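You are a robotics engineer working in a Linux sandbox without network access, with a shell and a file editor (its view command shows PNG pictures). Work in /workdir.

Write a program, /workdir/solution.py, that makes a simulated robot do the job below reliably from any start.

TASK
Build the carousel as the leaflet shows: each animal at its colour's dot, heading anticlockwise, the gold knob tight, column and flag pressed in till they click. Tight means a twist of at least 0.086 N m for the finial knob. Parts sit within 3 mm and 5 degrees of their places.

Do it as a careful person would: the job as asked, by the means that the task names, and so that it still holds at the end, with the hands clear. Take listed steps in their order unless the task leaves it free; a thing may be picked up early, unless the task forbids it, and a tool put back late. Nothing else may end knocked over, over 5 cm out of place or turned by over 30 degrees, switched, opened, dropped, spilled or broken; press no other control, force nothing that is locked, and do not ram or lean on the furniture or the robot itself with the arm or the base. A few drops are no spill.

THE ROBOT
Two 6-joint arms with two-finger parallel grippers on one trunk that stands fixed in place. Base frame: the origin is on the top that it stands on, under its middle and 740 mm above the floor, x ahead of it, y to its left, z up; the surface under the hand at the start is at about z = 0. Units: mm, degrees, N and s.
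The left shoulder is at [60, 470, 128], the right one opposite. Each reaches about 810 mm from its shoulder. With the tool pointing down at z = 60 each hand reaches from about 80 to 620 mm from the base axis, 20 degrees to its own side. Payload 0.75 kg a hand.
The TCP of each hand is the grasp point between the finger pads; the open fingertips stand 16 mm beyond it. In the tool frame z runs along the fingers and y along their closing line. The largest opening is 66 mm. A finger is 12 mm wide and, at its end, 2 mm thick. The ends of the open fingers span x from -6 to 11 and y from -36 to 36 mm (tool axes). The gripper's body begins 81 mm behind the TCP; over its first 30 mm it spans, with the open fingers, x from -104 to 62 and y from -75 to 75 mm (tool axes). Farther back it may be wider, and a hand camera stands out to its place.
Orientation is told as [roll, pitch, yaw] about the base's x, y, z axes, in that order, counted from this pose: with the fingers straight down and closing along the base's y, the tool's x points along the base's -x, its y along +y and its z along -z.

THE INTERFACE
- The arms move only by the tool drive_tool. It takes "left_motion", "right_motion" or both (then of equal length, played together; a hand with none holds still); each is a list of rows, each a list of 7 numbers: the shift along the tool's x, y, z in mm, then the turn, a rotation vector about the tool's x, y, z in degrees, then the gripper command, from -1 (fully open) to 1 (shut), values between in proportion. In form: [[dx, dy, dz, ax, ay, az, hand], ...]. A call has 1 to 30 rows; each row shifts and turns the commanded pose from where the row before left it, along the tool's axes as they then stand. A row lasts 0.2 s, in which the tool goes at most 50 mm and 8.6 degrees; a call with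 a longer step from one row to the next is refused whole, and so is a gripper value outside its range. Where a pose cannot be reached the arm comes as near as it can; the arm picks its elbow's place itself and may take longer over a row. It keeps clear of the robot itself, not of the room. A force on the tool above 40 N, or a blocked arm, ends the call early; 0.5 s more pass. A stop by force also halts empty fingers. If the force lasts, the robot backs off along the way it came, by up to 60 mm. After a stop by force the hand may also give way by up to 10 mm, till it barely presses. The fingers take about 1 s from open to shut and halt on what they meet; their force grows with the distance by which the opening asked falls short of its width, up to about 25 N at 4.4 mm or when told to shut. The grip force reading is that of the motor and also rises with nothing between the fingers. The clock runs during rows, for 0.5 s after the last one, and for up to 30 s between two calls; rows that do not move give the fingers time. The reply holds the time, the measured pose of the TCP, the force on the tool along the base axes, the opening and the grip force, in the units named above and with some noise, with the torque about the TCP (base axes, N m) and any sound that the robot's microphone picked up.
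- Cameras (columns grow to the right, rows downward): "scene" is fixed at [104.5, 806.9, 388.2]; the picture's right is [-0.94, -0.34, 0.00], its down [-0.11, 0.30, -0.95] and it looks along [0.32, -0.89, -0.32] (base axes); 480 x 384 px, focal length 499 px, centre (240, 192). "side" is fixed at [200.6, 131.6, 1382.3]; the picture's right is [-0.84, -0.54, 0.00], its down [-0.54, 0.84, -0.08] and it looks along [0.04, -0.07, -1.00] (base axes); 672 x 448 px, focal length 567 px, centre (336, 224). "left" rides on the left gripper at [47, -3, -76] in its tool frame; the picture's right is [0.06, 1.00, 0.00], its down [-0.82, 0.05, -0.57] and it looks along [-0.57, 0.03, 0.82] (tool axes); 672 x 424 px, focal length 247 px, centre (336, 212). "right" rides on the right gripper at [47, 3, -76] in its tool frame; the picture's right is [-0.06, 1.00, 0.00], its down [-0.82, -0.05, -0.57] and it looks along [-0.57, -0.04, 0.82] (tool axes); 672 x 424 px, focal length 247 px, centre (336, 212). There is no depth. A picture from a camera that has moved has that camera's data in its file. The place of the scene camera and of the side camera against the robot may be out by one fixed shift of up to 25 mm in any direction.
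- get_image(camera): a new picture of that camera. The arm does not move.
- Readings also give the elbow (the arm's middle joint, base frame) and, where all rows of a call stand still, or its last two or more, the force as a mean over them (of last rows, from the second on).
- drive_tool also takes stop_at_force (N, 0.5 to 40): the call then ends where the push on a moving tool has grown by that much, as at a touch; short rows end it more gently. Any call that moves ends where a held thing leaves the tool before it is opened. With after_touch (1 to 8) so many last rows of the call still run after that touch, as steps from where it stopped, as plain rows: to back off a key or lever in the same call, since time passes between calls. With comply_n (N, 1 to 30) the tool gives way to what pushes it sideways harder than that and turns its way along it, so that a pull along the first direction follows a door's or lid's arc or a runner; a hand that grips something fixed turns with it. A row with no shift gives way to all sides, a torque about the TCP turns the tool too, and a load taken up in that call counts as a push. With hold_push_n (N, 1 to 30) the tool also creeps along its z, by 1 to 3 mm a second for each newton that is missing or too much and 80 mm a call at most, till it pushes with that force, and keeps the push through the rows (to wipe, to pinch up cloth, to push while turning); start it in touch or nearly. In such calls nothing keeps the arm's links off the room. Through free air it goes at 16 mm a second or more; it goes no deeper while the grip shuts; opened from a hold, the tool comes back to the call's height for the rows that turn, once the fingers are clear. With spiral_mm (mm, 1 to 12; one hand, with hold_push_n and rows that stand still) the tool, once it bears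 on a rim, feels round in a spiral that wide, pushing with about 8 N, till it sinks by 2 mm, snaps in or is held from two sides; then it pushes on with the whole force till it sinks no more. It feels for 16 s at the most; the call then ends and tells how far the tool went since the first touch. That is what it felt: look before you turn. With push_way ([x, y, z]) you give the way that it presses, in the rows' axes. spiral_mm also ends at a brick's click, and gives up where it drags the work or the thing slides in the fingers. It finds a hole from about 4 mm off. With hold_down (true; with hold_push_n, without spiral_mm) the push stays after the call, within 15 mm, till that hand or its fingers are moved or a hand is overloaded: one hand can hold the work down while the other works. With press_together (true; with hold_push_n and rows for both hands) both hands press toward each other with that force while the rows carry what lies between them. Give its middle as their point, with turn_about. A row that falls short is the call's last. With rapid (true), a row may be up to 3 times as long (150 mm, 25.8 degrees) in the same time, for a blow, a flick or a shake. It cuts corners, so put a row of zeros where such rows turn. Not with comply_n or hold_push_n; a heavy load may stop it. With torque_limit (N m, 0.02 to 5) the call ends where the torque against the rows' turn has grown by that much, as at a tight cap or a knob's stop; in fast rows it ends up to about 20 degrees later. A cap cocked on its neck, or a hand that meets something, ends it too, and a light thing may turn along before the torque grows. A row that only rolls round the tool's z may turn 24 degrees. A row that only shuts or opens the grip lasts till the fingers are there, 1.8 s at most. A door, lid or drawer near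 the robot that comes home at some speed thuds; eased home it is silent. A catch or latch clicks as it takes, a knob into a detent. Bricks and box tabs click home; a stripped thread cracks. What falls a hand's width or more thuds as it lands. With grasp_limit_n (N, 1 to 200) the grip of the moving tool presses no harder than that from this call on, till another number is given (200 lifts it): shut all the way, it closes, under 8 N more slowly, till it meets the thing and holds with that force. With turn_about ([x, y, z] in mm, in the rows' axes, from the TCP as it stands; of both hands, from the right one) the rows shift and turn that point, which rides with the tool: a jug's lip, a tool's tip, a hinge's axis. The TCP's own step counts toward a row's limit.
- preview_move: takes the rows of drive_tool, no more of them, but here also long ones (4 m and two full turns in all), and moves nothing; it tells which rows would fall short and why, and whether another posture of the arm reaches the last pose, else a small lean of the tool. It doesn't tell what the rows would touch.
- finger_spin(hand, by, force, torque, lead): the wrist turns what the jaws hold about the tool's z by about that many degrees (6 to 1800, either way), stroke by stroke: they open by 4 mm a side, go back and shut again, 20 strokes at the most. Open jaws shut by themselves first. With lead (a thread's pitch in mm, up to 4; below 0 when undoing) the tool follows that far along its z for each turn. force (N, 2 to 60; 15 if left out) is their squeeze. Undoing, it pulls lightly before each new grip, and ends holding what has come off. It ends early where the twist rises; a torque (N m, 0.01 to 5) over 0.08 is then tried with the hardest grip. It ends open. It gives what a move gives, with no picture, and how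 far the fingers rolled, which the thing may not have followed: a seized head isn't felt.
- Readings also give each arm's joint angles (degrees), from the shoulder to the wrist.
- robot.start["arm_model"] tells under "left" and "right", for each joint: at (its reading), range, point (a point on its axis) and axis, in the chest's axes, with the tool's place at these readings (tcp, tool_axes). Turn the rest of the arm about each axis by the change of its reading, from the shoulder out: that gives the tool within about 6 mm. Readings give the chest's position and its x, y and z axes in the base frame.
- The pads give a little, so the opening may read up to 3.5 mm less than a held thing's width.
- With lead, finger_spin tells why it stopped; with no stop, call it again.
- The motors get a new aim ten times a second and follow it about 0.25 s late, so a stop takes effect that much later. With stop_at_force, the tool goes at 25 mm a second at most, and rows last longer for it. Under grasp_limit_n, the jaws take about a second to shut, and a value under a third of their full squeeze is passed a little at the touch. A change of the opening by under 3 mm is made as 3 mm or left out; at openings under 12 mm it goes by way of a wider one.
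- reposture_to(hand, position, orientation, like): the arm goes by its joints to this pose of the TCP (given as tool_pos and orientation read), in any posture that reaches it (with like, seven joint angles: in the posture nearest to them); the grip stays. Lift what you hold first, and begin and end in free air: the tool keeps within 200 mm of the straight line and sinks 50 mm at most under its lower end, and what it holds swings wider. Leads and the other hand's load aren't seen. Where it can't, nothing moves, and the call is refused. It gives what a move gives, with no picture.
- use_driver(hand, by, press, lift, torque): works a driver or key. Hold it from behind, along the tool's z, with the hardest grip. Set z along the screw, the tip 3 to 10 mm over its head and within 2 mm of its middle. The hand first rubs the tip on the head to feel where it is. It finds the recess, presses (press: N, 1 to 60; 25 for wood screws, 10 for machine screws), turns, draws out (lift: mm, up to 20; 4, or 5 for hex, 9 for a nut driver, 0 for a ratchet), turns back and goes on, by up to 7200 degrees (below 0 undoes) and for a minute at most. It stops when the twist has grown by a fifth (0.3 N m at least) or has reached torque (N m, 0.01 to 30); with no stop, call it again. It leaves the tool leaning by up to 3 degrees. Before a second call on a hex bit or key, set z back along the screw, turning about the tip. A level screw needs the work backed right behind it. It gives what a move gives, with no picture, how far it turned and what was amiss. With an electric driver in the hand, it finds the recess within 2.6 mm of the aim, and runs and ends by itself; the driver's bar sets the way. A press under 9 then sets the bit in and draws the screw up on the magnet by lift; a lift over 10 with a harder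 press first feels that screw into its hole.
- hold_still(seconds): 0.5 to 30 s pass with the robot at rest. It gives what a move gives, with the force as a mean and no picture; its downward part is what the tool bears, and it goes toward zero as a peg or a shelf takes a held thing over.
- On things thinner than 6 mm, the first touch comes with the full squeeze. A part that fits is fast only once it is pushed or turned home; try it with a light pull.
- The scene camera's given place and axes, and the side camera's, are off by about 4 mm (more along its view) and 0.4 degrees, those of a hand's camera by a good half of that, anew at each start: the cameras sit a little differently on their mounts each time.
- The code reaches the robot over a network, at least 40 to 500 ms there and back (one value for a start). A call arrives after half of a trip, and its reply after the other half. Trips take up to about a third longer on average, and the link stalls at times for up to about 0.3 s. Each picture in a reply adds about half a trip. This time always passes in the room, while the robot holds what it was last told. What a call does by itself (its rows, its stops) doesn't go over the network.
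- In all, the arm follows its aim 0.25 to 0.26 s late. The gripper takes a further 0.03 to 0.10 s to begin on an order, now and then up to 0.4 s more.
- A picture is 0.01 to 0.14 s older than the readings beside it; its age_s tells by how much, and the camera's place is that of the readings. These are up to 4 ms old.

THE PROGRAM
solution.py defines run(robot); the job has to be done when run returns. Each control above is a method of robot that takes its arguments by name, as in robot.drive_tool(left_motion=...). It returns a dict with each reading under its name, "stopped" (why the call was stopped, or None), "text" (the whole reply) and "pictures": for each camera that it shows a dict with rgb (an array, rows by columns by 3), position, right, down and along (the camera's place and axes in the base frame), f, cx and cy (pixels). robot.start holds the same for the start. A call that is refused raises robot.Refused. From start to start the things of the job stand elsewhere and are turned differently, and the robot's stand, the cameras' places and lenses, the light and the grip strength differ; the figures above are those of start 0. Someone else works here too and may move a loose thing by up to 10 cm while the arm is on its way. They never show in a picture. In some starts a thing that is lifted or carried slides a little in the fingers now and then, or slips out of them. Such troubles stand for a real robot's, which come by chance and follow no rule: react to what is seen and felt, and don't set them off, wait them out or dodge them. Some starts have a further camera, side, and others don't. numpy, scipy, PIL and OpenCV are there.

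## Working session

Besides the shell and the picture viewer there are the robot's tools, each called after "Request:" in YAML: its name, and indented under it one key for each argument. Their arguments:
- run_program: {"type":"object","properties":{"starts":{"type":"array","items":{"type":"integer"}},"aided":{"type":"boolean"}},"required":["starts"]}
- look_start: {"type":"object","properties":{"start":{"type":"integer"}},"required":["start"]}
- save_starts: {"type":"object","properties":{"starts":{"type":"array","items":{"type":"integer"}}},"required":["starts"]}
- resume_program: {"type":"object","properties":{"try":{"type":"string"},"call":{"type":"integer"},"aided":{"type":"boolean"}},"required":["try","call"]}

Start 0 reads:
time: 0.0
left_tool_pos: [323.2, 145.2, 226.0]
left_orientation: [0.6, 0.4, -0.2]
left_contact_force: [0.8, 0.0, 0.1]
left_wrist_torque: [0.0, 0.05, 0.02]
left_opening: 66.1
left_grip_force: 0.0
left_joint angles: [51.0, 12.0, 0.0, 74.8, 0.0, 93.9, 50.8]
left_elbow: [136.0, 376.2, 408.9]
right_tool_pos: [342.2, -91.2, 225.2]
right_orientation: [-0.6, 0.5, 0.0]
right_contact_force: [0.0, 0.2, 0.1]
right_wrist_torque: [0.0, 0.02, -0.04]
right_opening: 66.1
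right_grip_force: 0.0
right_joint angles: [53.3, 24.7, 0.0, 55.9, 0.1, 100.3, 53.3]
right_elbow: [167.2, -326.0, 376.0]
chest position: [0.1, 0.1, 127.9]
chest axes: [[1.0, -0.0004, 0.0], [0.0004, 1.0, 0.0], [0.0, 0.0, 1.0]]
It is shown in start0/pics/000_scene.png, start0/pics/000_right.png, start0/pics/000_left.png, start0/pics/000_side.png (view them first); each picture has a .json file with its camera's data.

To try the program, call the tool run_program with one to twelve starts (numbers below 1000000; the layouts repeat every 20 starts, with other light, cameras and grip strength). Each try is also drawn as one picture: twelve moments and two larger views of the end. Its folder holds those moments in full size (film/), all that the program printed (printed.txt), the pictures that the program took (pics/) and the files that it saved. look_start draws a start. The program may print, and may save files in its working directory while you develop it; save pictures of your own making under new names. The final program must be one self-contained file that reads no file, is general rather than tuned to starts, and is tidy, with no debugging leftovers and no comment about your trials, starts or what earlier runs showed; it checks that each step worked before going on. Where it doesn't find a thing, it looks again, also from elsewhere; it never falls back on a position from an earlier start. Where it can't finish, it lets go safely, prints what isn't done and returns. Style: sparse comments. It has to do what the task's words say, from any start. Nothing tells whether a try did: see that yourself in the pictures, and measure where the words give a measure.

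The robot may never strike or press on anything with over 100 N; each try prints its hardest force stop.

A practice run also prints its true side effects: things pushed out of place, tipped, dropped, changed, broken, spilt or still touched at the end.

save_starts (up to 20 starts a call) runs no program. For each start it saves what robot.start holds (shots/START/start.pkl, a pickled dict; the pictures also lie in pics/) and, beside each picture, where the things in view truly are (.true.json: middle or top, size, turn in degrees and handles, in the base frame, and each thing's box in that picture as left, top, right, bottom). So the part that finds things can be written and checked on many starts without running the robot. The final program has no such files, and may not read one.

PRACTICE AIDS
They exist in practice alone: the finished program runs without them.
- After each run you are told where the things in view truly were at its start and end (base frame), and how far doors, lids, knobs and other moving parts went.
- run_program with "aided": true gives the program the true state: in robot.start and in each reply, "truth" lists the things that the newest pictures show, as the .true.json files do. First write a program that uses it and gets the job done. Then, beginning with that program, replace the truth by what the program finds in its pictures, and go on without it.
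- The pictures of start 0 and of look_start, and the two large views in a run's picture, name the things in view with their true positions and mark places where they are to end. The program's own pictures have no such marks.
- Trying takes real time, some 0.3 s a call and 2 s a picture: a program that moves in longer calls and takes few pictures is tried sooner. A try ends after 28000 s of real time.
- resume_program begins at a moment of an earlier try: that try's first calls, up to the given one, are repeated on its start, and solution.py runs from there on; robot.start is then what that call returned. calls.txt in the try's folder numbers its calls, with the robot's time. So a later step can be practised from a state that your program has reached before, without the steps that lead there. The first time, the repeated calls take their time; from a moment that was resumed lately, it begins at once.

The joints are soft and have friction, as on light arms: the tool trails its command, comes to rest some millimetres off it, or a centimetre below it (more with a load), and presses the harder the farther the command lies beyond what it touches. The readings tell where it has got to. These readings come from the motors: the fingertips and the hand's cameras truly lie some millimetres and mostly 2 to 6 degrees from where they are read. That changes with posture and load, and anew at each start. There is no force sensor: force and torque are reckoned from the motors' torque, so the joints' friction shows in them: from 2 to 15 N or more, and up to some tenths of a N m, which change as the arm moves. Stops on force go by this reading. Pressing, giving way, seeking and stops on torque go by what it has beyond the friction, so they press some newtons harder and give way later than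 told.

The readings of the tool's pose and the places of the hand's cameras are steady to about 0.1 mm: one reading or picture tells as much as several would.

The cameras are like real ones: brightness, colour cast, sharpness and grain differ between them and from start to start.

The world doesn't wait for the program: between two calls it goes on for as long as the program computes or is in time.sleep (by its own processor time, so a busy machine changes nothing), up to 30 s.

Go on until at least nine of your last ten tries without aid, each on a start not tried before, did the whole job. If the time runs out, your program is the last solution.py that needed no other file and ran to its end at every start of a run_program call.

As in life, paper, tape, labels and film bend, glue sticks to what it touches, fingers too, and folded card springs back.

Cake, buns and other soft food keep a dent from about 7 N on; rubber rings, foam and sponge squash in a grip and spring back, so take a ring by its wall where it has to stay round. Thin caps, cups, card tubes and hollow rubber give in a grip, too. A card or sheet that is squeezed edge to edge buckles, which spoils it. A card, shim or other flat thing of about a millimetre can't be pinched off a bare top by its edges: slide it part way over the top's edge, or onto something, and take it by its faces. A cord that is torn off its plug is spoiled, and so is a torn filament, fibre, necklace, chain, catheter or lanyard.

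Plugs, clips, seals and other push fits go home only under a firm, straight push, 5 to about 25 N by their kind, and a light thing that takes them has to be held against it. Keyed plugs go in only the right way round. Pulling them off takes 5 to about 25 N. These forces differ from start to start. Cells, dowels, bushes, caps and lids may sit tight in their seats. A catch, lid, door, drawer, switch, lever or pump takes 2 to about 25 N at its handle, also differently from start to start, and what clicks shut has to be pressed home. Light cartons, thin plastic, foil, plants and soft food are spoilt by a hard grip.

```bash
cd /workdir; ls -laR . | head -50; cat start0/pics/*.json; nproc; free -g; python3 -c "import cv2, scipy, numpy; print(cv2.__version__, scipy.__version__, numpy.__version__)"; python3 --version; pip list 2>/dev/null
```

```text
.:
total 16
drwxr-xr-x  4 agent agent 4096 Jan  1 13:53 .
drwxr-xr-x 22 root  root  4096 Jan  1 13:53 ..
drwxr-xr-x  2 agent agent 4096 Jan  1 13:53 pics
drwxr-xr-x  3 agent agent 4096 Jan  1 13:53 start0

./pics:
total 8
drwxr-xr-x 2 agent agent 4096 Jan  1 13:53 .
drwxr-xr-x 4 agent agent 4096 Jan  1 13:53 ..

./start0:
total 12
drwxr-xr-x 3 agent agent 4096 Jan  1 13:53 .
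drwxr-xr-x 4 agent agent 4096 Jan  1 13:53 ..
drwxr-xr-x 2 agent agent 4096 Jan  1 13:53 pics

./start0/pics:
total 1596
drwxr-xr-x 2 agent agent   4096 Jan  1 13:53 .
drwxr-xr-x 3 agent agent   4096 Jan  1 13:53 ..
-rw-r--r-- 1 agent agent    195 Jan  1  1970 000_left.json
-rw-r--r-- 1 agent agent 414324 Jan  1  1970 000_left.png
-rw-r--r-- 1 agent agent    197 Jan  1  1970 000_right.json
-rw-r--r-- 1 agent agent 383194 Jan  1  1970 000_right.png
-rw-r--r-- 1 agent agent    195 Jan  1  1970 000_scene.json
-rw-r--r-- 1 agent agent 341288 Jan  1  1970 000_scene.png
-rw-r--r-- 1 agent agent    196 Jan  1  1970 000_side.json
-rw-r--r-- 1 agent agent 462232 Jan  1  1970 000_side.png
{"position": [277.2, 142.5, 301.4], "right": [-0.0569, 0.9983, 0.0114], "down": [0.8208, 0.0402, 0.5698], "along": [0.5684, 0.0417, -0.8217], "f": 247.1, "cx": 336.0, "cy": 212.0, "age_s": 0.044}{"position": [295.3, -87.6, 300.9], "right": [0.0602, 0.9981, -0.0108], "down": [0.8213, -0.0435, 0.5688], "along": [0.5672, -0.0432, -0.8224], "f": 247.1, "cx": 336.0, "cy": 212.0, "age_s": 0.023}{"position": [104.5, 806.9, 388.2], "right": [-0.9397, -0.342, 0.0], "down": [-0.1107, 0.3043, -0.9461], "along": [0.3235, -0.8891, -0.3238], "f": 498.6, "cx": 240.0, "cy": 192.0, "age_s": 0.067}{"position": [200.6, 131.6, 1382.3], "right": [-0.843, -0.5379, 0.0], "down": [-0.5362, 0.8404, -0.0795], "along": [0.0428, -0.0671, -0.9968], "f": 566.8, "cx": 336.0, "cy": 224.0, "age_s": 0.111}2
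               total        used        free      shared  buff/cache   available
Mem:               3           0           3           0           0           3
Swap:              0           0           0
4.12.0 1.16.1 2.3.5
Python 3.13.15
```

View /workdir/start0/pics/000_scene.png

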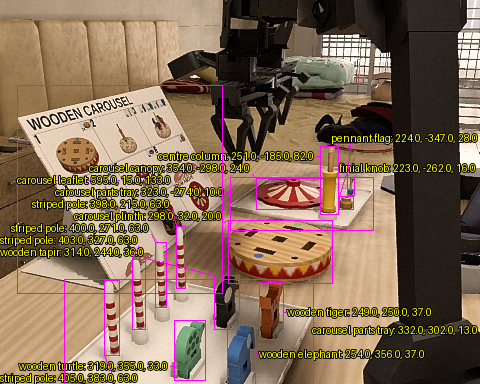

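View /workdir/start0/pics/000_right.png

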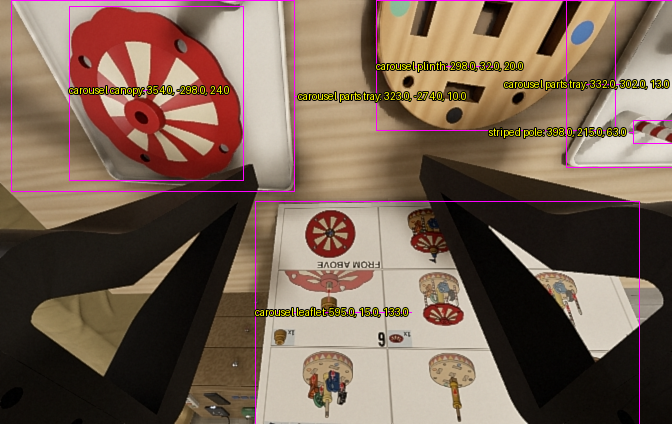

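View /workdir/start0/pics/000_left.png

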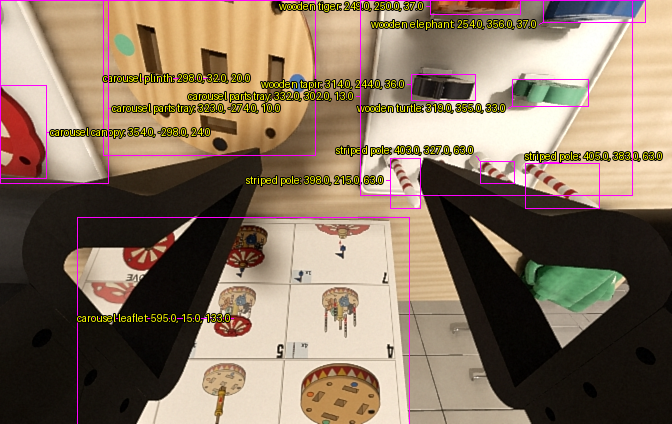

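View /workdir/start0/pics/000_side.png

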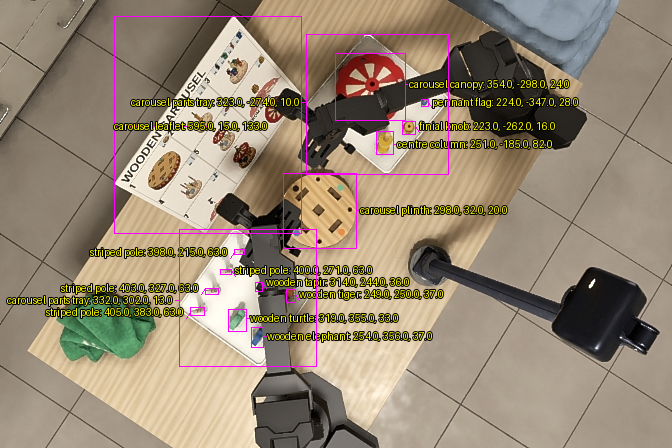

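Request:
save_starts:
  starts: [0,1,2,3,4,5,6,7,8,9,10,11,12,13,14,15,16,17,18,19]

```text
shots/0: start.pkl, pics/000_scene.true.json, pics/000_right.true.json, pics/000_left.true.json, pics/000_side.true.json
shots/1: start.pkl, pics/000_scene.true.json, pics/000_right.true.json, pics/000_left.true.json, pics/000_side.true.json
shots/2: start.pkl, pics/000_scene.true.json, pics/000_right.true.json, pics/000_left.true.json, pics/000_side.true.json
shots/3: start.pkl, pics/000_scene.true.json, pics/000_right.true.json, pics/000_left.true.json, pics/000_side.true.json
shots/4: start.pkl, pics/000_scene.true.json, pics/000_right.true.json, pics/000_left.true.json, pics/000_side.true.json
shots/5: start.pkl, pics/000_scene.true.json, pics/000_right.true.json, pics/000_left.true.json, pics/000_side.true.json
shots/6: start.pkl, pics/000_scene.true.json, pics/000_right.true.json, pics/000_left.true.json, pics/000_side.true.json
shots/7: start.pkl, pics/000_scene.true.json, pics/000_right.true.json, pics/000_left.true.json, pics/000_side.true.json
shots/8: start.pkl, pics/000_scene.true.json, pics/000_right.true.json, pics/000_left.true.json, pics/000_side.true.json
shots/9: start.pkl, pics/000_scene.true.json, pics/000_right.true.json, pics/000_left.true.json, pics/000_side.true.json
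shots/10: start.pkl, pics/000_scene.true.json, pics/000_right.true.json, pics/000_left.true.json, pics/000_side.true.json
shots/11: start.pkl, pics/000_scene.true.json, pics/000_right.true.json, pics/000_left.true.json, pics/000_side.true.json
shots/12: start.pkl, pics/000_scene.true.json, pics/000_right.true.json, pics/000_left.true.json, pics/000_side.true.json
shots/13: start.pkl, pics/000_scene.true.json, pics/000_right.true.json, pics/000_left.true.json, pics/000_side.true.json
shots/14: start.pkl, pics/000_scene.true.json, pics/000_right.true.json, pics/000_left.true.json, pics/000_side.true.json
shots/15: start.pkl, pics/000_scene.true.json, pics/000_right.true.json, pics/000_left.true.json, pics/000_side.true.json
shots/16: start.pkl, pics/000_scene.true.json, pics/000_right.true.json, pics/000_left.true.json, pics/000_side.true.json
shots/17: start.pkl, pics/000_scene.true.json, pics/000_right.true.json, pics/000_left.true.json, pics/000_side.true.json
shots/18: start.pkl, pics/000_scene.true.json, pics/000_right.true.json, pics/000_left.true.json, pics/000_side.true.json
shots/19: start.pkl, pics/000_scene.true.json, pics/000_right.true.json, pics/000_left.true.json, pics/000_side.true.json
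```

```bash
cd /workdir; ls shots/0 shots/0/pics; cat shots/0/pics/000_side.true.json; echo; python3 -c "
import pickle
d=pickle.load(open('shots/0/start.pkl','rb'))
for k,v in d.items():
    if k=='pictures':
        for c,p in v.items(): print(c,{a:(b if a!='rgb' else b.shape) for a,b in p.items()})
    else: print(k,repr(v))
"
```

```text
shots/0:
pics
start.pkl

shots/0/pics:
000_left.json
000_left.png
000_left.true.json
000_right.json
000_right.png
000_right.true.json
000_scene.json
000_scene.png
000_scene.true.json
000_side.json
000_side.png
000_side.true.json
{"time_s": 0.0, "things": [{"name": "carousel plinth", "centre": [298.0, 32.0, 20.0], "size": [180.0, 180.0, 40.0], "yaw": 169.0, "tilt": 0, "foot_top_z": [0.0, 40.0], "box": [283, 173, 356, 248]}, {"name": "wooden elephant", "centre": [254.0, 356.0, 37.0], "size": [52.0, 14.0, 66.0], "yaw": -92.0, "tilt": 0, "foot_top_z": [4.0, 70.0], "box": [251, 327, 263, 347]}, {"name": "wooden tiger", "centre": [249.0, 250.0, 37.0], "size": [55.0, 14.0, 67.0], "yaw": -92.0, "tilt": 0, "foot_top_z": [4.0, 71.0], "box": [286, 289, 295, 302]}, {"name": "wooden turtle", "centre": [319.0, 355.0, 33.0], "size": [55.0, 14.0, 58.0], "yaw": -92.0, "tilt": 0, "foot_top_z": [4.0, 62.0], "box": [228, 309, 246, 331]}, {"name": "wooden tapir", "centre": [314.0, 244.0, 36.0], "size": [54.0, 14.0, 64.0], "yaw": -92.0, "tilt": 0, "foot_top_z": [4.0, 68.0], "box": [255, 282, 262, 291]}, {"name": "striped pole", "centre": [405.0, 383.0, 63.0], "size": [10.0, 10.0, 118.0], "yaw": 178.0, "tilt": 0, "foot_top_z": [4.0, 122.0], "box": [190, 307, 204, 315]}, {"name": "striped pole", "centre": [403.0, 327.0, 63.0], "size": [10.0, 10.0, 118.0], "yaw": 178.0, "tilt": 0, "foot_top_z": [4.0, 122.0], "box": [205, 288, 218, 294]}, {"name": "striped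 pole", "centre": [400.0, 271.0, 63.0], "size": [10.0, 10.0, 118.0], "yaw": 178.0, "tilt": 0, "foot_top_z": [4.0, 122.0], "box": [220, 269, 231, 274]}, {"name": "striped pole", "centre": [398.0, 215.0, 63.0], "size": [10.0, 10.0, 118.0], "yaw": 178.0, "tilt": 0, "foot_top_z": [4.0, 122.0], "box": [234, 249, 244, 254]}, {"name": "carousel canopy", "centre": [354.0, -298.0, 24.0], "size": [178.0, 178.0, 40.0], "yaw": -177.0, "tilt": 0, "foot_top_z": [4.0, 44.0], "box": [335, 53, 405, 120]}, {"name": "centre column", "centre": [251.0, -185.0, 82.0], "size": [30.0, 30.0, 155.0], "yaw": -97.0, "tilt": 0, "foot_top_z": [4.0, 159.0], "box": [376, 131, 393, 154]}, {"name": "finial knob", "centre": [223.0, -262.0, 16.0], "size": [30.0, 30.0, 24.0], "yaw": 173.0, "tilt": 0, "foot_top_z": [4.0, 28.0], "box": [402, 121, 415, 134]}, {"name": "pennant flag", "centre": [224.0, -347.0, 28.0], "size": [34.0, 16.0, 47.0], "yaw": -97.0, "tilt": 0, "foot_top_z": [4.0, 51.0], "box": [421, 99, 428, 106]}, {"name": "carousel parts tray", "centre": [332.0, 302.0, 13.0], "size": [240.0, 250.0, 26.0], "yaw": -92.0, "tilt": 0, "foot_top_z": [0.0, 26.0], "box": [179, 229, 316, 366]}, {"name": "carousel parts tray", "centre": [323.0, -274.0, 10.0], "size": [250.0, 270.0, 20.0], "yaw": -97.0, "tilt": 0, "foot_top_z": [0.0, 20.0], "box": [306, 34, 448, 174]}, {"name": "carousel leaflet", "centre": [595.0, 15.0, 133.0], "size": [420.0, 193.0, 265.0], "yaw": -91.0, "tilt": 0, "foot_top_z": [0.0, 265.0], "box": [114, 16, 301, 233]}]}
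stopped None
text 'time: 0.0\nleft_tool_pos: [323.2, 145.2, 226.0]\nleft_orientation: [0.6, 0.4, -0.2]\nleft_contact_force: [0.8, 0.0, 0.1]\nleft_wrist_torque: [0.0, 0.05, 0.02]\nleft_opening: 66.1\nleft_grip_force: 0.0\nleft_joint angles: [51.0, 12.0, 0.0, 74.8, 0.0, 93.9, 50.8]\nleft_elbow: [136.0, 376.2, 408.9]\nright_tool_pos: [342.2, -91.2, 225.2]\nright_orientation: [-0.6, 0.5, 0.0]\nright_contact_force: [0.0, 0.2, 0.1]\nright_wrist_torque: [0.0, 0.02, -0.04]\nright_opening: 66.1\nright_grip_force: 0.0\nright_joint angles: [53.3, 24.7, 0.0, 55.9, 0.1, 100.3, 53.3]\nright_elbow: [167.2, -326.0, 376.0]\nchest position: [0.1, 0.1, 127.9]\nchest axes: [[1.0, -0.0004, 0.0], [0.0004, 1.0, 0.0], [0.0, 0.0, 1.0]]'
time 0.0
left_tool_pos [323.2, 145.2, 226.0]
left_orientation [0.6, 0.4, -0.2]
left_contact_force [0.8, 0.0, 0.1]
left_wrist_torque [0.0, 0.05, 0.02]
left_opening 66.1
left_grip_force 0.0
left_joint angles [51.0, 12.0, 0.0, 74.8, 0.0, 93.9, 50.8]
left_elbow [136.0, 376.2, 408.9]
right_tool_pos [342.2, -91.2, 225.2]
right_orientation [-0.6, 0.5, 0.0]
right_contact_force [0.0, 0.2, 0.1]
right_wrist_torque [0.0, 0.02, -0.04]
right_opening 66.1
right_grip_force 0.0
right_joint angles [53.3, 24.7, 0.0, 55.9, 0.1, 100.3, 53.3]
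right_elbow [167.2, -326.0, 376.0]
chest position [0.1, 0.1, 127.9]
chest axes [[1.0, -0.0004, 0.0], [0.0004, 1.0, 0.0], [0.0, 0.0, 1.0]]
scene {'position': array([104.5, 806.9, 388.2]), 'right': array([-0.9397, -0.342 ,  0.    ]), 'down': array([-0.1107,  0.3043, -0.9461]), 'along': array([ 0.3235, -0.8891, -0.3238]), 'f': 498.6, 'cx': 240.0, 'cy': 192.0, 'age_s': 0.067, 'rgb': (384, 480, 3)}
right {'position': array([295.3, -87.6, 300.9]), 'right': array([ 0.0602,  0.9981, -0.0108]), 'down': array([ 0.8213, -0.0435,  0.5688]), 'along': array([ 0.5672, -0.0432, -0.8224]), 'f': 247.1, 'cx': 336.0, 'cy': 212.0, 'age_s': 0.023, 'rgb': (424, 672, 3)}
left {'position': array([277.2, 142.5, 301.4]), 'right': array([-0.0569,  0.9983,  0.0114]), 'down': array([0.8208, 0.0402, 0.5698]), 'along': array([ 0.5684,  0.0417, -0.8217]), 'f': 247.1, 'cx': 336.0, 'cy': 212.0, 'age_s': 0.044, 'rgb': (424, 672, 3)}
side {'position': array([ 200.6,  131.6, 1382.3]), 'right': array([-0.843 , -0.5379,  0.    ]), 'down': array([-0.5362,  0.8404, -0.0795]), 'along': array([ 0.0428, -0.0671, -0.9968]), 'f': 566.8, 'cx': 336.0, 'cy': 224.0, 'age_s': 0.111, 'rgb': (448, 672, 3)}
arm_model {'left': {'at': [50.95, 12.03, 0.0, 74.79, 0.01, 93.91, 50.77], 'range': [[-175.0, 175.0], [-104.0, 70.0], [0.0, 0.0], [2.0, 178.0], [-175.0, 175.0], [-105.0, 126.0], [-175.0, 175.0]], 'point': [[60.0, 470.0, -48.0], [60.0, 470.0, 0.0], [60.0, 470.0, 0.0], [136.1, 376.2, 281.0], [261.9, 221.1, 292.1], [324.8, 143.6, 297.6], [323.9, 144.6, 192.9]], 'axis': [[0.0, 0.0, -1.0], [0.7766, 0.6299, 0.0], [0.0, 0.0, 0.0], [0.7766, 0.6299, 0.0], [-0.629, 0.7754, -0.0553], [0.7766, 0.6299, -0.0001], [0.0082, -0.0099, 0.9999]], 'slides': [False, False, False, False, False, False, False], 'tcp': [323.2, 145.5, 97.9], 'tool_axes':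 [[-1.0, 0.0024, 0.0074], [0.0024, 0.9999, 0.0099], [-0.0074, 0.0099, -0.9999]]}, 'right': {'at': [53.3, 24.7, 0.0, 55.85, 0.06, 100.29, 53.25], 'range': [[-175.0, 175.0], [-104.0, 70.0], [0.0, 0.0], [2.0, 178.0], [-175.0, 175.0], [-105.0, 126.0], [-175.0, 175.0]], 'point': [[60.0, -470.0, -48.0], [60.0, -470.0, 0.0], [60.0, -470.0, 0.0], [167.3, -326.1, 247.7], [285.2, -167.9, 280.5], [344.1, -88.8, 296.9], [343.1, -90.0, 192.2]], 'axis': [[0.0, 0.0, 1.0], [-0.8018, 0.5976, 0.0], [0.0, 0.0, 0.0], [-0.8018, 0.5976, 0.0], [0.5896, 0.7909, 0.1641], [-0.8019, 0.5975, 0.001], [-0.0096, -0.0112, -0.9999]], 'slides': [False, False, False, False, False, False, False], 'tcp': [342.3, -91.1, 97.2], 'tool_axes': [[-1.0, -0.0002, 0.0088], [-0.0003, 0.9999, -0.0112], [-0.0088, -0.0112, -0.9999]]}}
```

```bash
cd /workdir; cat > /tmp/a.py <<'E'
import json,pickle,glob
for s in range(20):
    d=pickle.load(open(f'shots/{s}/start.pkl','rb'))
    print('==',s,list(d['pictures']), d['left_tool_pos'],d['right_tool_pos'], d['chest position'], d['arm_model']['left']['point'][1], d['arm_model']['right']['point'][1])
    for c,p in d['pictures'].items(): print('   ',c,p['position'],p['along'],p['f'],p['rgb'].shape)
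    T={}
    for f in glob.glob(f'shots/{s}/pics/*.true.json'):
        for t in json.load(open(f))['things']:
            T[(t['name'],tuple(t['centre']))]=t
    for k in sorted(T):
        t=T[k]; print('     ',t['name'],t['centre'],t['size'],t['yaw'],t['tilt'])
E
python3 /tmp/a.py > /tmp/all.txt; head -150 /tmp/all.txt
```

```text
== 0 ['scene', 'right', 'left', 'side'] [323.2, 145.2, 226.0] [342.2, -91.2, 225.2] [0.1, 0.1, 127.9] [60.0, 470.0, 0.0] [60.0, -470.0, 0.0]
    scene [104.5 806.9 388.2] [ 0.3235 -0.8891 -0.3238] 498.6 (384, 480, 3)
    right [295.3 -87.6 300.9] [ 0.5672 -0.0432 -0.8224] 247.1 (424, 672, 3)
    left [277.2 142.5 301.4] [ 0.5684  0.0417 -0.8217] 247.1 (424, 672, 3)
    side [ 200.6  131.6 1382.3] [ 0.0428 -0.0671 -0.9968] 566.8 (448, 672, 3)
      carousel canopy [354.0, -298.0, 24.0] [178.0, 178.0, 40.0] -177.0 0
      carousel leaflet [595.0, 15.0, 133.0] [420.0, 193.0, 265.0] -91.0 0
      carousel parts tray [323.0, -274.0, 10.0] [250.0, 270.0, 20.0] -97.0 0
      carousel parts tray [332.0, 302.0, 13.0] [240.0, 250.0, 26.0] -92.0 0
      carousel plinth [298.0, 32.0, 20.0] [180.0, 180.0, 40.0] 169.0 0
      centre column [251.0, -185.0, 82.0] [30.0, 30.0, 155.0] -97.0 0
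      finial knob [223.0, -262.0, 16.0] [30.0, 30.0, 24.0] 173.0 0
      pennant flag [224.0, -347.0, 28.0] [34.0, 16.0, 47.0] -97.0 0
      striped pole [398.0, 215.0, 63.0] [10.0, 10.0, 118.0] 178.0 0
      striped pole [400.0, 271.0, 63.0] [10.0, 10.0, 118.0] 178.0 0
      striped pole [403.0, 327.0, 63.0] [10.0, 10.0, 118.0] 178.0 0
      striped pole [405.0, 383.0, 63.0] [10.0, 10.0, 118.0] 178.0 0
      wooden elephant [254.0, 356.0, 37.0] [52.0, 14.0, 66.0] -92.0 0
      wooden tapir [314.0, 244.0, 36.0] [54.0, 14.0, 64.0] -92.0 0
      wooden tiger [249.0, 250.0, 37.0] [55.0, 14.0, 67.0] -92.0 0
      wooden turtle [319.0, 355.0, 33.0] [55.0, 14.0, 58.0] -92.0 0
== 1 ['scene', 'right', 'left', 'side'] [319.4, 153.0, 226.8] [345.5, -77.6, 224.6] [-0.1, -0.0, 128.1] [60.0, 470.0, 0.0] [60.0, -470.0, 0.0]
    scene [148.9 812.3 466.4] [ 0.2248 -0.8724 -0.4341] 508.6 (384, 480, 3)
    right [299.8 -73.9 300.4] [ 0.5682 -0.0443 -0.8217] 247.1 (424, 672, 3)
    left [272.7 149.1 301.9] [ 0.5711  0.0397 -0.8199] 247.1 (424, 672, 3)
    side [ 605.    76.7 1350.6] [-0.2693 -0.0311 -0.9626] 615.4 (448, 672, 3)
      carousel canopy [347.0, -281.0, 24.0] [178.0, 178.0, 40.0] -177.0 0
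      carousel leaflet [588.0, 42.0, 133.0] [420.0, 193.0, 265.0] -93.0 0
      carousel parts tray [316.0, -257.0, 10.0] [250.0, 270.0, 20.0] -97.0 0
      carousel parts tray [322.0, 310.0, 13.0] [240.0, 250.0, 26.0] -90.0 0
      carousel plinth [322.0, 47.0, 20.0] [180.0, 180.0, 40.0] -22.0 0
      centre column [244.0, -167.0, 82.0] [30.0, 30.0, 155.0] -97.0 0
      finial knob [216.0, -245.0, 16.0] [30.0, 30.0, 24.0] 173.0 0
      pennant flag [216.0, -329.0, 28.0] [34.0, 16.0, 47.0] -97.0 0
      striped pole [392.0, 226.0, 63.0] [10.0, 10.0, 118.0] 180.0 0
      striped pole [392.0, 282.0, 63.0] [10.0, 10.0, 118.0] 180.0 0
      striped pole [392.0, 338.0, 63.0] [10.0, 10.0, 118.0] 180.0 0
      striped pole [392.0, 394.0, 63.0] [10.0, 10.0, 118.0] 180.0 0
      wooden elephant [242.0, 361.0, 37.0] [52.0, 14.0, 66.0] -90.0 0
      wooden tapir [307.0, 251.0, 36.0] [54.0, 14.0, 64.0] -90.0 0
      wooden tiger [242.0, 255.0, 37.0] [55.0, 14.0, 67.0] -90.0 0
      wooden turtle [307.0, 362.0, 33.0] [55.0, 14.0, 58.0] -90.0 0
== 2 ['scene', 'right', 'left', 'side'] [317.5, 157.6, 227.0] [276.3, -89.0, 265.3] [-0.1, -0.1, 127.9] [60.0, 470.0, 0.0] [60.0, -470.0, 0.0]
    scene [  57.3 -800.8  327.4] [ 0.266   0.9207 -0.2857] 527.5 (384, 480, 3)
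    right [229.2 -84.7 340.9] [ 0.5685 -0.0437 -0.8215] 247.1 (424, 672, 3)
    left [271.9 154.2 302.1] [ 0.5688  0.0407 -0.8215] 247.1 (424, 672, 3)
    side [532.3 147.  991. ] [-0.2797 -0.0879 -0.9561] 577.0 (448, 672, 3)
      carousel canopy [353.0, -288.0, 24.0] [178.0, 178.0, 40.0] -176.0 0
      carousel leaflet [597.0, 30.0, 133.0] [420.0, 193.0, 265.0] -90.0 0
      carousel parts tray [322.0, -264.0, 10.0] [250.0, 270.0, 20.0] -96.0 0
      carousel parts tray [322.0, 310.0, 13.0] [240.0, 250.0, 26.0] -90.0 0
      carousel plinth [363.0, 27.0, 20.0] [180.0, 180.0, 40.0] -28.0 0
      centre column [249.0, -176.0, 82.0] [30.0, 30.0, 155.0] -96.0 0
      finial knob [222.0, -253.0, 16.0] [30.0, 30.0, 24.0] 174.0 0
      pennant flag [223.0, -338.0, 28.0] [34.0, 16.0, 47.0] -96.0 0
      striped pole [392.0, 226.0, 63.0] [10.0, 10.0, 118.0] 180.0 0
      striped pole [392.0, 282.0, 63.0] [10.0, 10.0, 118.0] 180.0 0
      striped pole [392.0, 338.0, 63.0] [10.0, 10.0, 118.0] 180.0 0
      striped pole [392.0, 394.0, 63.0] [10.0, 10.0, 118.0] 180.0 0
      wooden elephant [242.0, 361.0, 37.0] [52.0, 14.0, 66.0] -90.0 0
      wooden tapir [307.0, 251.0, 36.0] [54.0, 14.0, 64.0] -90.0 0
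      wooden tiger [242.0, 255.0, 37.0] [55.0, 14.0, 67.0] -90.0 0
      wooden turtle [307.0, 362.0, 33.0] [55.0, 14.0, 58.0] -90.0 0
== 3 ['scene', 'right', 'left', 'side'] [307.8, 176.1, 260.8] [332.7, -121.3, 253.7] [0.0, 0.0, 128.0] [60.0, 470.0, 0.0] [60.0, -470.0, 0.0]
    scene [ 780.4 -614.3  456.5] [-0.6131  0.6949 -0.3759] 508.1 (384, 480, 3)
    right [ 286.7 -118.   329.2] [ 0.5667 -0.0409 -0.823 ] 247.1 (424, 672, 3)
    left [260.6 172.1 335.9] [ 0.5673  0.0415 -0.8225] 247.1 (424, 672, 3)
    side [ -65.1  108.9 1335.1] [ 0.2633 -0.0566 -0.963 ] 615.4 (448, 672, 3)
      carousel canopy [353.0, -273.0, 24.0] [178.0, 178.0, 40.0] -165.0 0
      carousel leaflet [589.0, 70.0, 133.0] [420.0, 193.0, 265.0] -89.0 0
      carousel parts tray [318.0, -256.0, 10.0] [250.0, 270.0, 20.0] -85.0 0
      carousel parts tray [322.0, 310.0, 13.0] [240.0, 250.0, 26.0] -90.0 0
      carousel plinth [346.0, 40.0, 20.0] [180.0, 180.0, 40.0] 75.0 0
      centre column [230.0, -183.0, 82.0] [30.0, 30.0, 155.0] -85.0 0
      finial knob [218.0, -264.0, 16.0] [30.0, 30.0, 24.0] -175.0 0
      pennant flag [235.0, -347.0, 28.0] [34.0, 16.0, 47.0] -85.0 0
      striped pole [392.0, 226.0, 63.0] [10.0, 10.0, 118.0] -180.0 0
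      striped pole [392.0, 282.0, 63.0] [10.0, 10.0, 118.0] -180.0 0
      striped pole [392.0, 338.0, 63.0] [10.0, 10.0, 118.0] -180.0 0
      striped pole [392.0, 394.0, 63.0] [10.0, 10.0, 118.0] -180.0 0
      wooden elephant [242.0, 361.0, 37.0] [52.0, 14.0, 66.0] -90.0 0
      wooden tapir [307.0, 251.0, 36.0] [54.0, 14.0, 64.0] -90.0 0
      wooden tiger [242.0, 255.0, 37.0] [55.0, 14.0, 67.0] -90.0 0
      wooden turtle [307.0, 363.0, 33.0] [55.0, 14.0, 58.0] -90.0 0
== 4 ['scene', 'right', 'left', 'side'] [339.7, 290.7, 273.2] [288.6, -33.2, 251.9] [-0.1, -0.2, 128.0] [60.0, 470.0, 0.0] [60.0, -470.0, 0.0]
    scene [ 46.7 846.9 412.1] [ 0.3815 -0.8552 -0.351 ] 498.5 (384, 480, 3)
    right [241.8 -29.2 327.8] [ 0.5686 -0.0452 -0.8214] 247.1 (424, 672, 3)
    left [294.1 287.6 348.5] [ 0.5676  0.0372 -0.8225] 247.1 (424, 672, 3)
    side [ 26.9 -36.  989.6] [ 0.2232  0.1516 -0.9629] 537.3 (448, 672, 3)
      carousel canopy [347.0, -207.0, 24.0] [178.0, 178.0, 40.0] -168.0 0
      carousel leaflet [586.0, 80.0, 133.0] [420.0, 193.0, 265.0] -87.0 0
      carousel parts tray [313.0, -188.0, 10.0] [250.0, 270.0, 20.0] -88.0 0
      carousel parts tray [322.0, 360.0, 13.0] [240.0, 250.0, 26.0] -90.0 0
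      carousel plinth [290.0, 69.0, 20.0] [180.0, 180.0, 40.0] 105.0 0
      centre column [228.0, -111.0, 82.0] [30.0, 30.0, 155.0] -88.0 0
      finial knob [213.0, -191.0, 16.0] [30.0, 30.0, 24.0] -178.0 0
      pennant flag [225.0, -275.0, 28.0] [34.0, 16.0, 47.0] -88.0 0
      striped pole [392.0, 276.0, 63.0] [10.0, 10.0, 118.0] 180.0 0
      striped pole [392.0, 332.0, 63.0] [10.0, 10.0, 118.0] 180.0 0
      striped pole [392.0, 388.0, 63.0] [10.0, 10.0, 118.0] 180.0 0
      striped pole [392.0, 444.0, 63.0] [10.0, 10.0, 118.0] 180.0 0
      wooden elephant [242.0, 411.0, 37.0] [52.0, 14.0, 66.0] -90.0 0
      wooden tapir [307.0, 301.0, 36.0] [54.0, 14.0, 64.0] -90.0 0
      wooden tiger [242.0, 305.0, 37.0] [55.0, 14.0, 67.0] -90.0 0
      wooden turtle [307.0, 412.0, 33.0] [55.0, 14.0, 58.0] -90.0 0
== 5 ['scene', 'right', 'left', 'side'] [294.7, 197.0, 278.1] [351.7, -42.9, 224.2] [-0.2, 0.0, 128.1] [60.0, 470.0, 0.0] [60.0, -470.0, 0.0]
    scene [-311.8 -497.6  525. ] [ 0.6562  0.5998 -0.4579] 527.5 (384, 480, 3)
    right [305.7 -39.5 300.2] [ 0.5661 -0.0429 -0.8233] 247.1 (424, 672, 3)
    left [247.4 194.3 353.6] [ 0.5674  0.0405 -0.8225] 247.1 (424, 672, 3)
    side [ 248.5  258.3 1023.3] [-0.0146 -0.1786 -0.9838] 432.7 (448, 672, 3)
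      carousel canopy [343.0, -229.0, 24.0] [178.0, 178.0, 40.0] -170.0 0
      carousel leaflet [588.0, 105.0, 133.0] [420.0, 193.0, 265.0] -91.0 0
      carousel parts tray [309.0, -209.0, 10.0] [250.0, 270.0, 20.0] -90.0 0
      carousel parts tray [330.0, 356.0, 13.0] [240.0, 250.0, 26.0] -89.0 0
      carousel plinth [253.0, 78.0, 20.0] [180.0, 180.0, 40.0] -15.0 0
      centre column [227.0, -130.0, 82.0] [30.0, 30.0, 155.0] -90.0 0
      finial knob [209.0, -210.0, 16.0] [30.0, 30.0, 24.0] -180.0 0
      pennant flag [220.0, -294.0, 28.0] [34.0, 16.0, 47.0] -90.0 0
      striped pole [398.0, 441.0, 63.0] [10.0, 10.0, 118.0] -179.0 0
      striped pole [399.0, 385.0, 63.0] [10.0, 10.0, 118.0] -179.0 0
      striped pole [401.0, 329.0, 63.0] [10.0, 10.0, 118.0] -179.0 0
      striped pole [402.0, 273.0, 63.0] [10.0, 10.0, 118.0] -179.0 0
      wooden elephant [249.0, 404.0, 37.0] [52.0, 14.0, 66.0] -89.0 0
      wooden tapir [316.0, 296.0, 36.0] [54.0, 14.0, 64.0] -89.0 0
      wooden tiger [251.0, 299.0, 37.0] [55.0, 14.0, 67.0] -89.0 0
      wooden turtle [314.0, 408.0, 33.0] [55.0, 14.0, 58.0] -89.0 0
== 6 ['scene', 'right', 'left', 'side'] [368.5, 198.2, 226.6] [282.2, -67.0, 274.3] [0.2, 0.2, 128.0] [60.0, 470.0, 0.0] [60.0, -470.0, 0.0]
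    scene [-272.8 -559.5  508.4] [ 0.619   0.6561 -0.4316] 512.2 (384, 480, 3)
    right [234.9 -63.9 349.6] [ 0.5719 -0.0424 -0.8192] 247.1 (424, 672, 3)
    left [322.4 195.5 301.7] [ 0.5677  0.039  -0.8223] 247.1 (424, 672, 3)
    side [  61.5    4.4 1013.8] [ 0.24    0.071  -0.9682] 595.9 (448, 672, 3)
      carousel canopy [356.0, -270.0, 24.0] [178.0, 178.0, 40.0] -170.0 0
      carousel leaflet [578.0, -22.0, 133.0] [420.0, 193.0, 265.0] -91.0 0
      carousel parts tray [322.0, -250.0, 10.0] [250.0, 270.0, 20.0] -90.0 0
      carousel parts tray [322.0, 310.0, 13.0] [240.0, 250.0, 26.0] -90.0 0
      carousel plinth [294.0, 52.0, 20.0] [180.0, 180.0, 40.0] 73.0 0
      centre column [240.0, -170.0, 82.0] [30.0, 30.0, 155.0] -90.0 0
      finial knob [222.0, -250.0, 16.0] [30.0, 30.0, 24.0] -180.0 0
      pennant flag [232.0, -334.0, 28.0] [34.0, 16.0, 47.0] -90.0 0
      striped pole [392.0, 226.0, 63.0] [10.0, 10.0, 118.0] -180.0 0
      striped pole [392.0, 282.0, 63.0] [10.0, 10.0, 118.0] -180.0 0
      striped pole [392.0, 338.0, 63.0] [10.0, 10.0, 118.0] -180.0 0
      striped pole [392.0, 394.0, 63.0] [10.0, 10.0, 118.0] -180.0 0
      wooden elephant [242.0, 361.0, 37.0] [52.0, 14.0, 66.0] -90.0 0
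      wooden tapir [307.0, 251.0, 36.0] [54.0, 14.0, 64.0] -90.0 0
      wooden tiger [242.0, 255.0, 37.0] [55.0, 14.0, 67.0] -90.0 0
      wooden turtle [307.0, 363.0, 33.0] [55.0, 14.0, 58.0] -90.0 0
== 7 ['scene', 'right', 'left', 'side'] [372.1, 348.6, 227.2] [290.1, -11.1, 224.1] [0.0, -0.1, 128.0] [60.0, 470.0, 0.0] [60.0, -470.0, 0.0]
    scene [ 32.1 836.6 460.6] [ 0.2868 -0.8443 -0.4526] 527.5 (384, 480, 3)
    right [242.5  -7.3 299.3] [ 0.5688 -0.0455 -0.8212] 247.1 (424, 672, 3)
```

```bash
cd /workdir; cat > /tmp/b.py <<'E'
import pickle,numpy as np,cv2
for cam in ['side','scene','left','right']:
  for part in range(2):
    ims=[]
    for s in range(part*10,part*10+10):
        d=pickle.load(open(f'shots/{s}/start.pkl','rb'))
        p=d['pictures'].get(cam)
        im=cv2.resize(p['rgb'],(600,400)) if p else np.zeros((400,600,3),np.uint8)
        im=im.copy();cv2.putText(im,str(s),(5,25),0,1,(255,0,0),2)
        ims.append(im)
    ims+= [np.zeros_like(im)]*2
    g=np.vstack([np.hstack(ims[i:i+3]) for i in range(0,12,3)])
    cv2.imwrite(f'/tmp/m_{cam}{part}.png',g[...,::-1])
E
python3 /tmp/b.py
```

```text
(no output)
```

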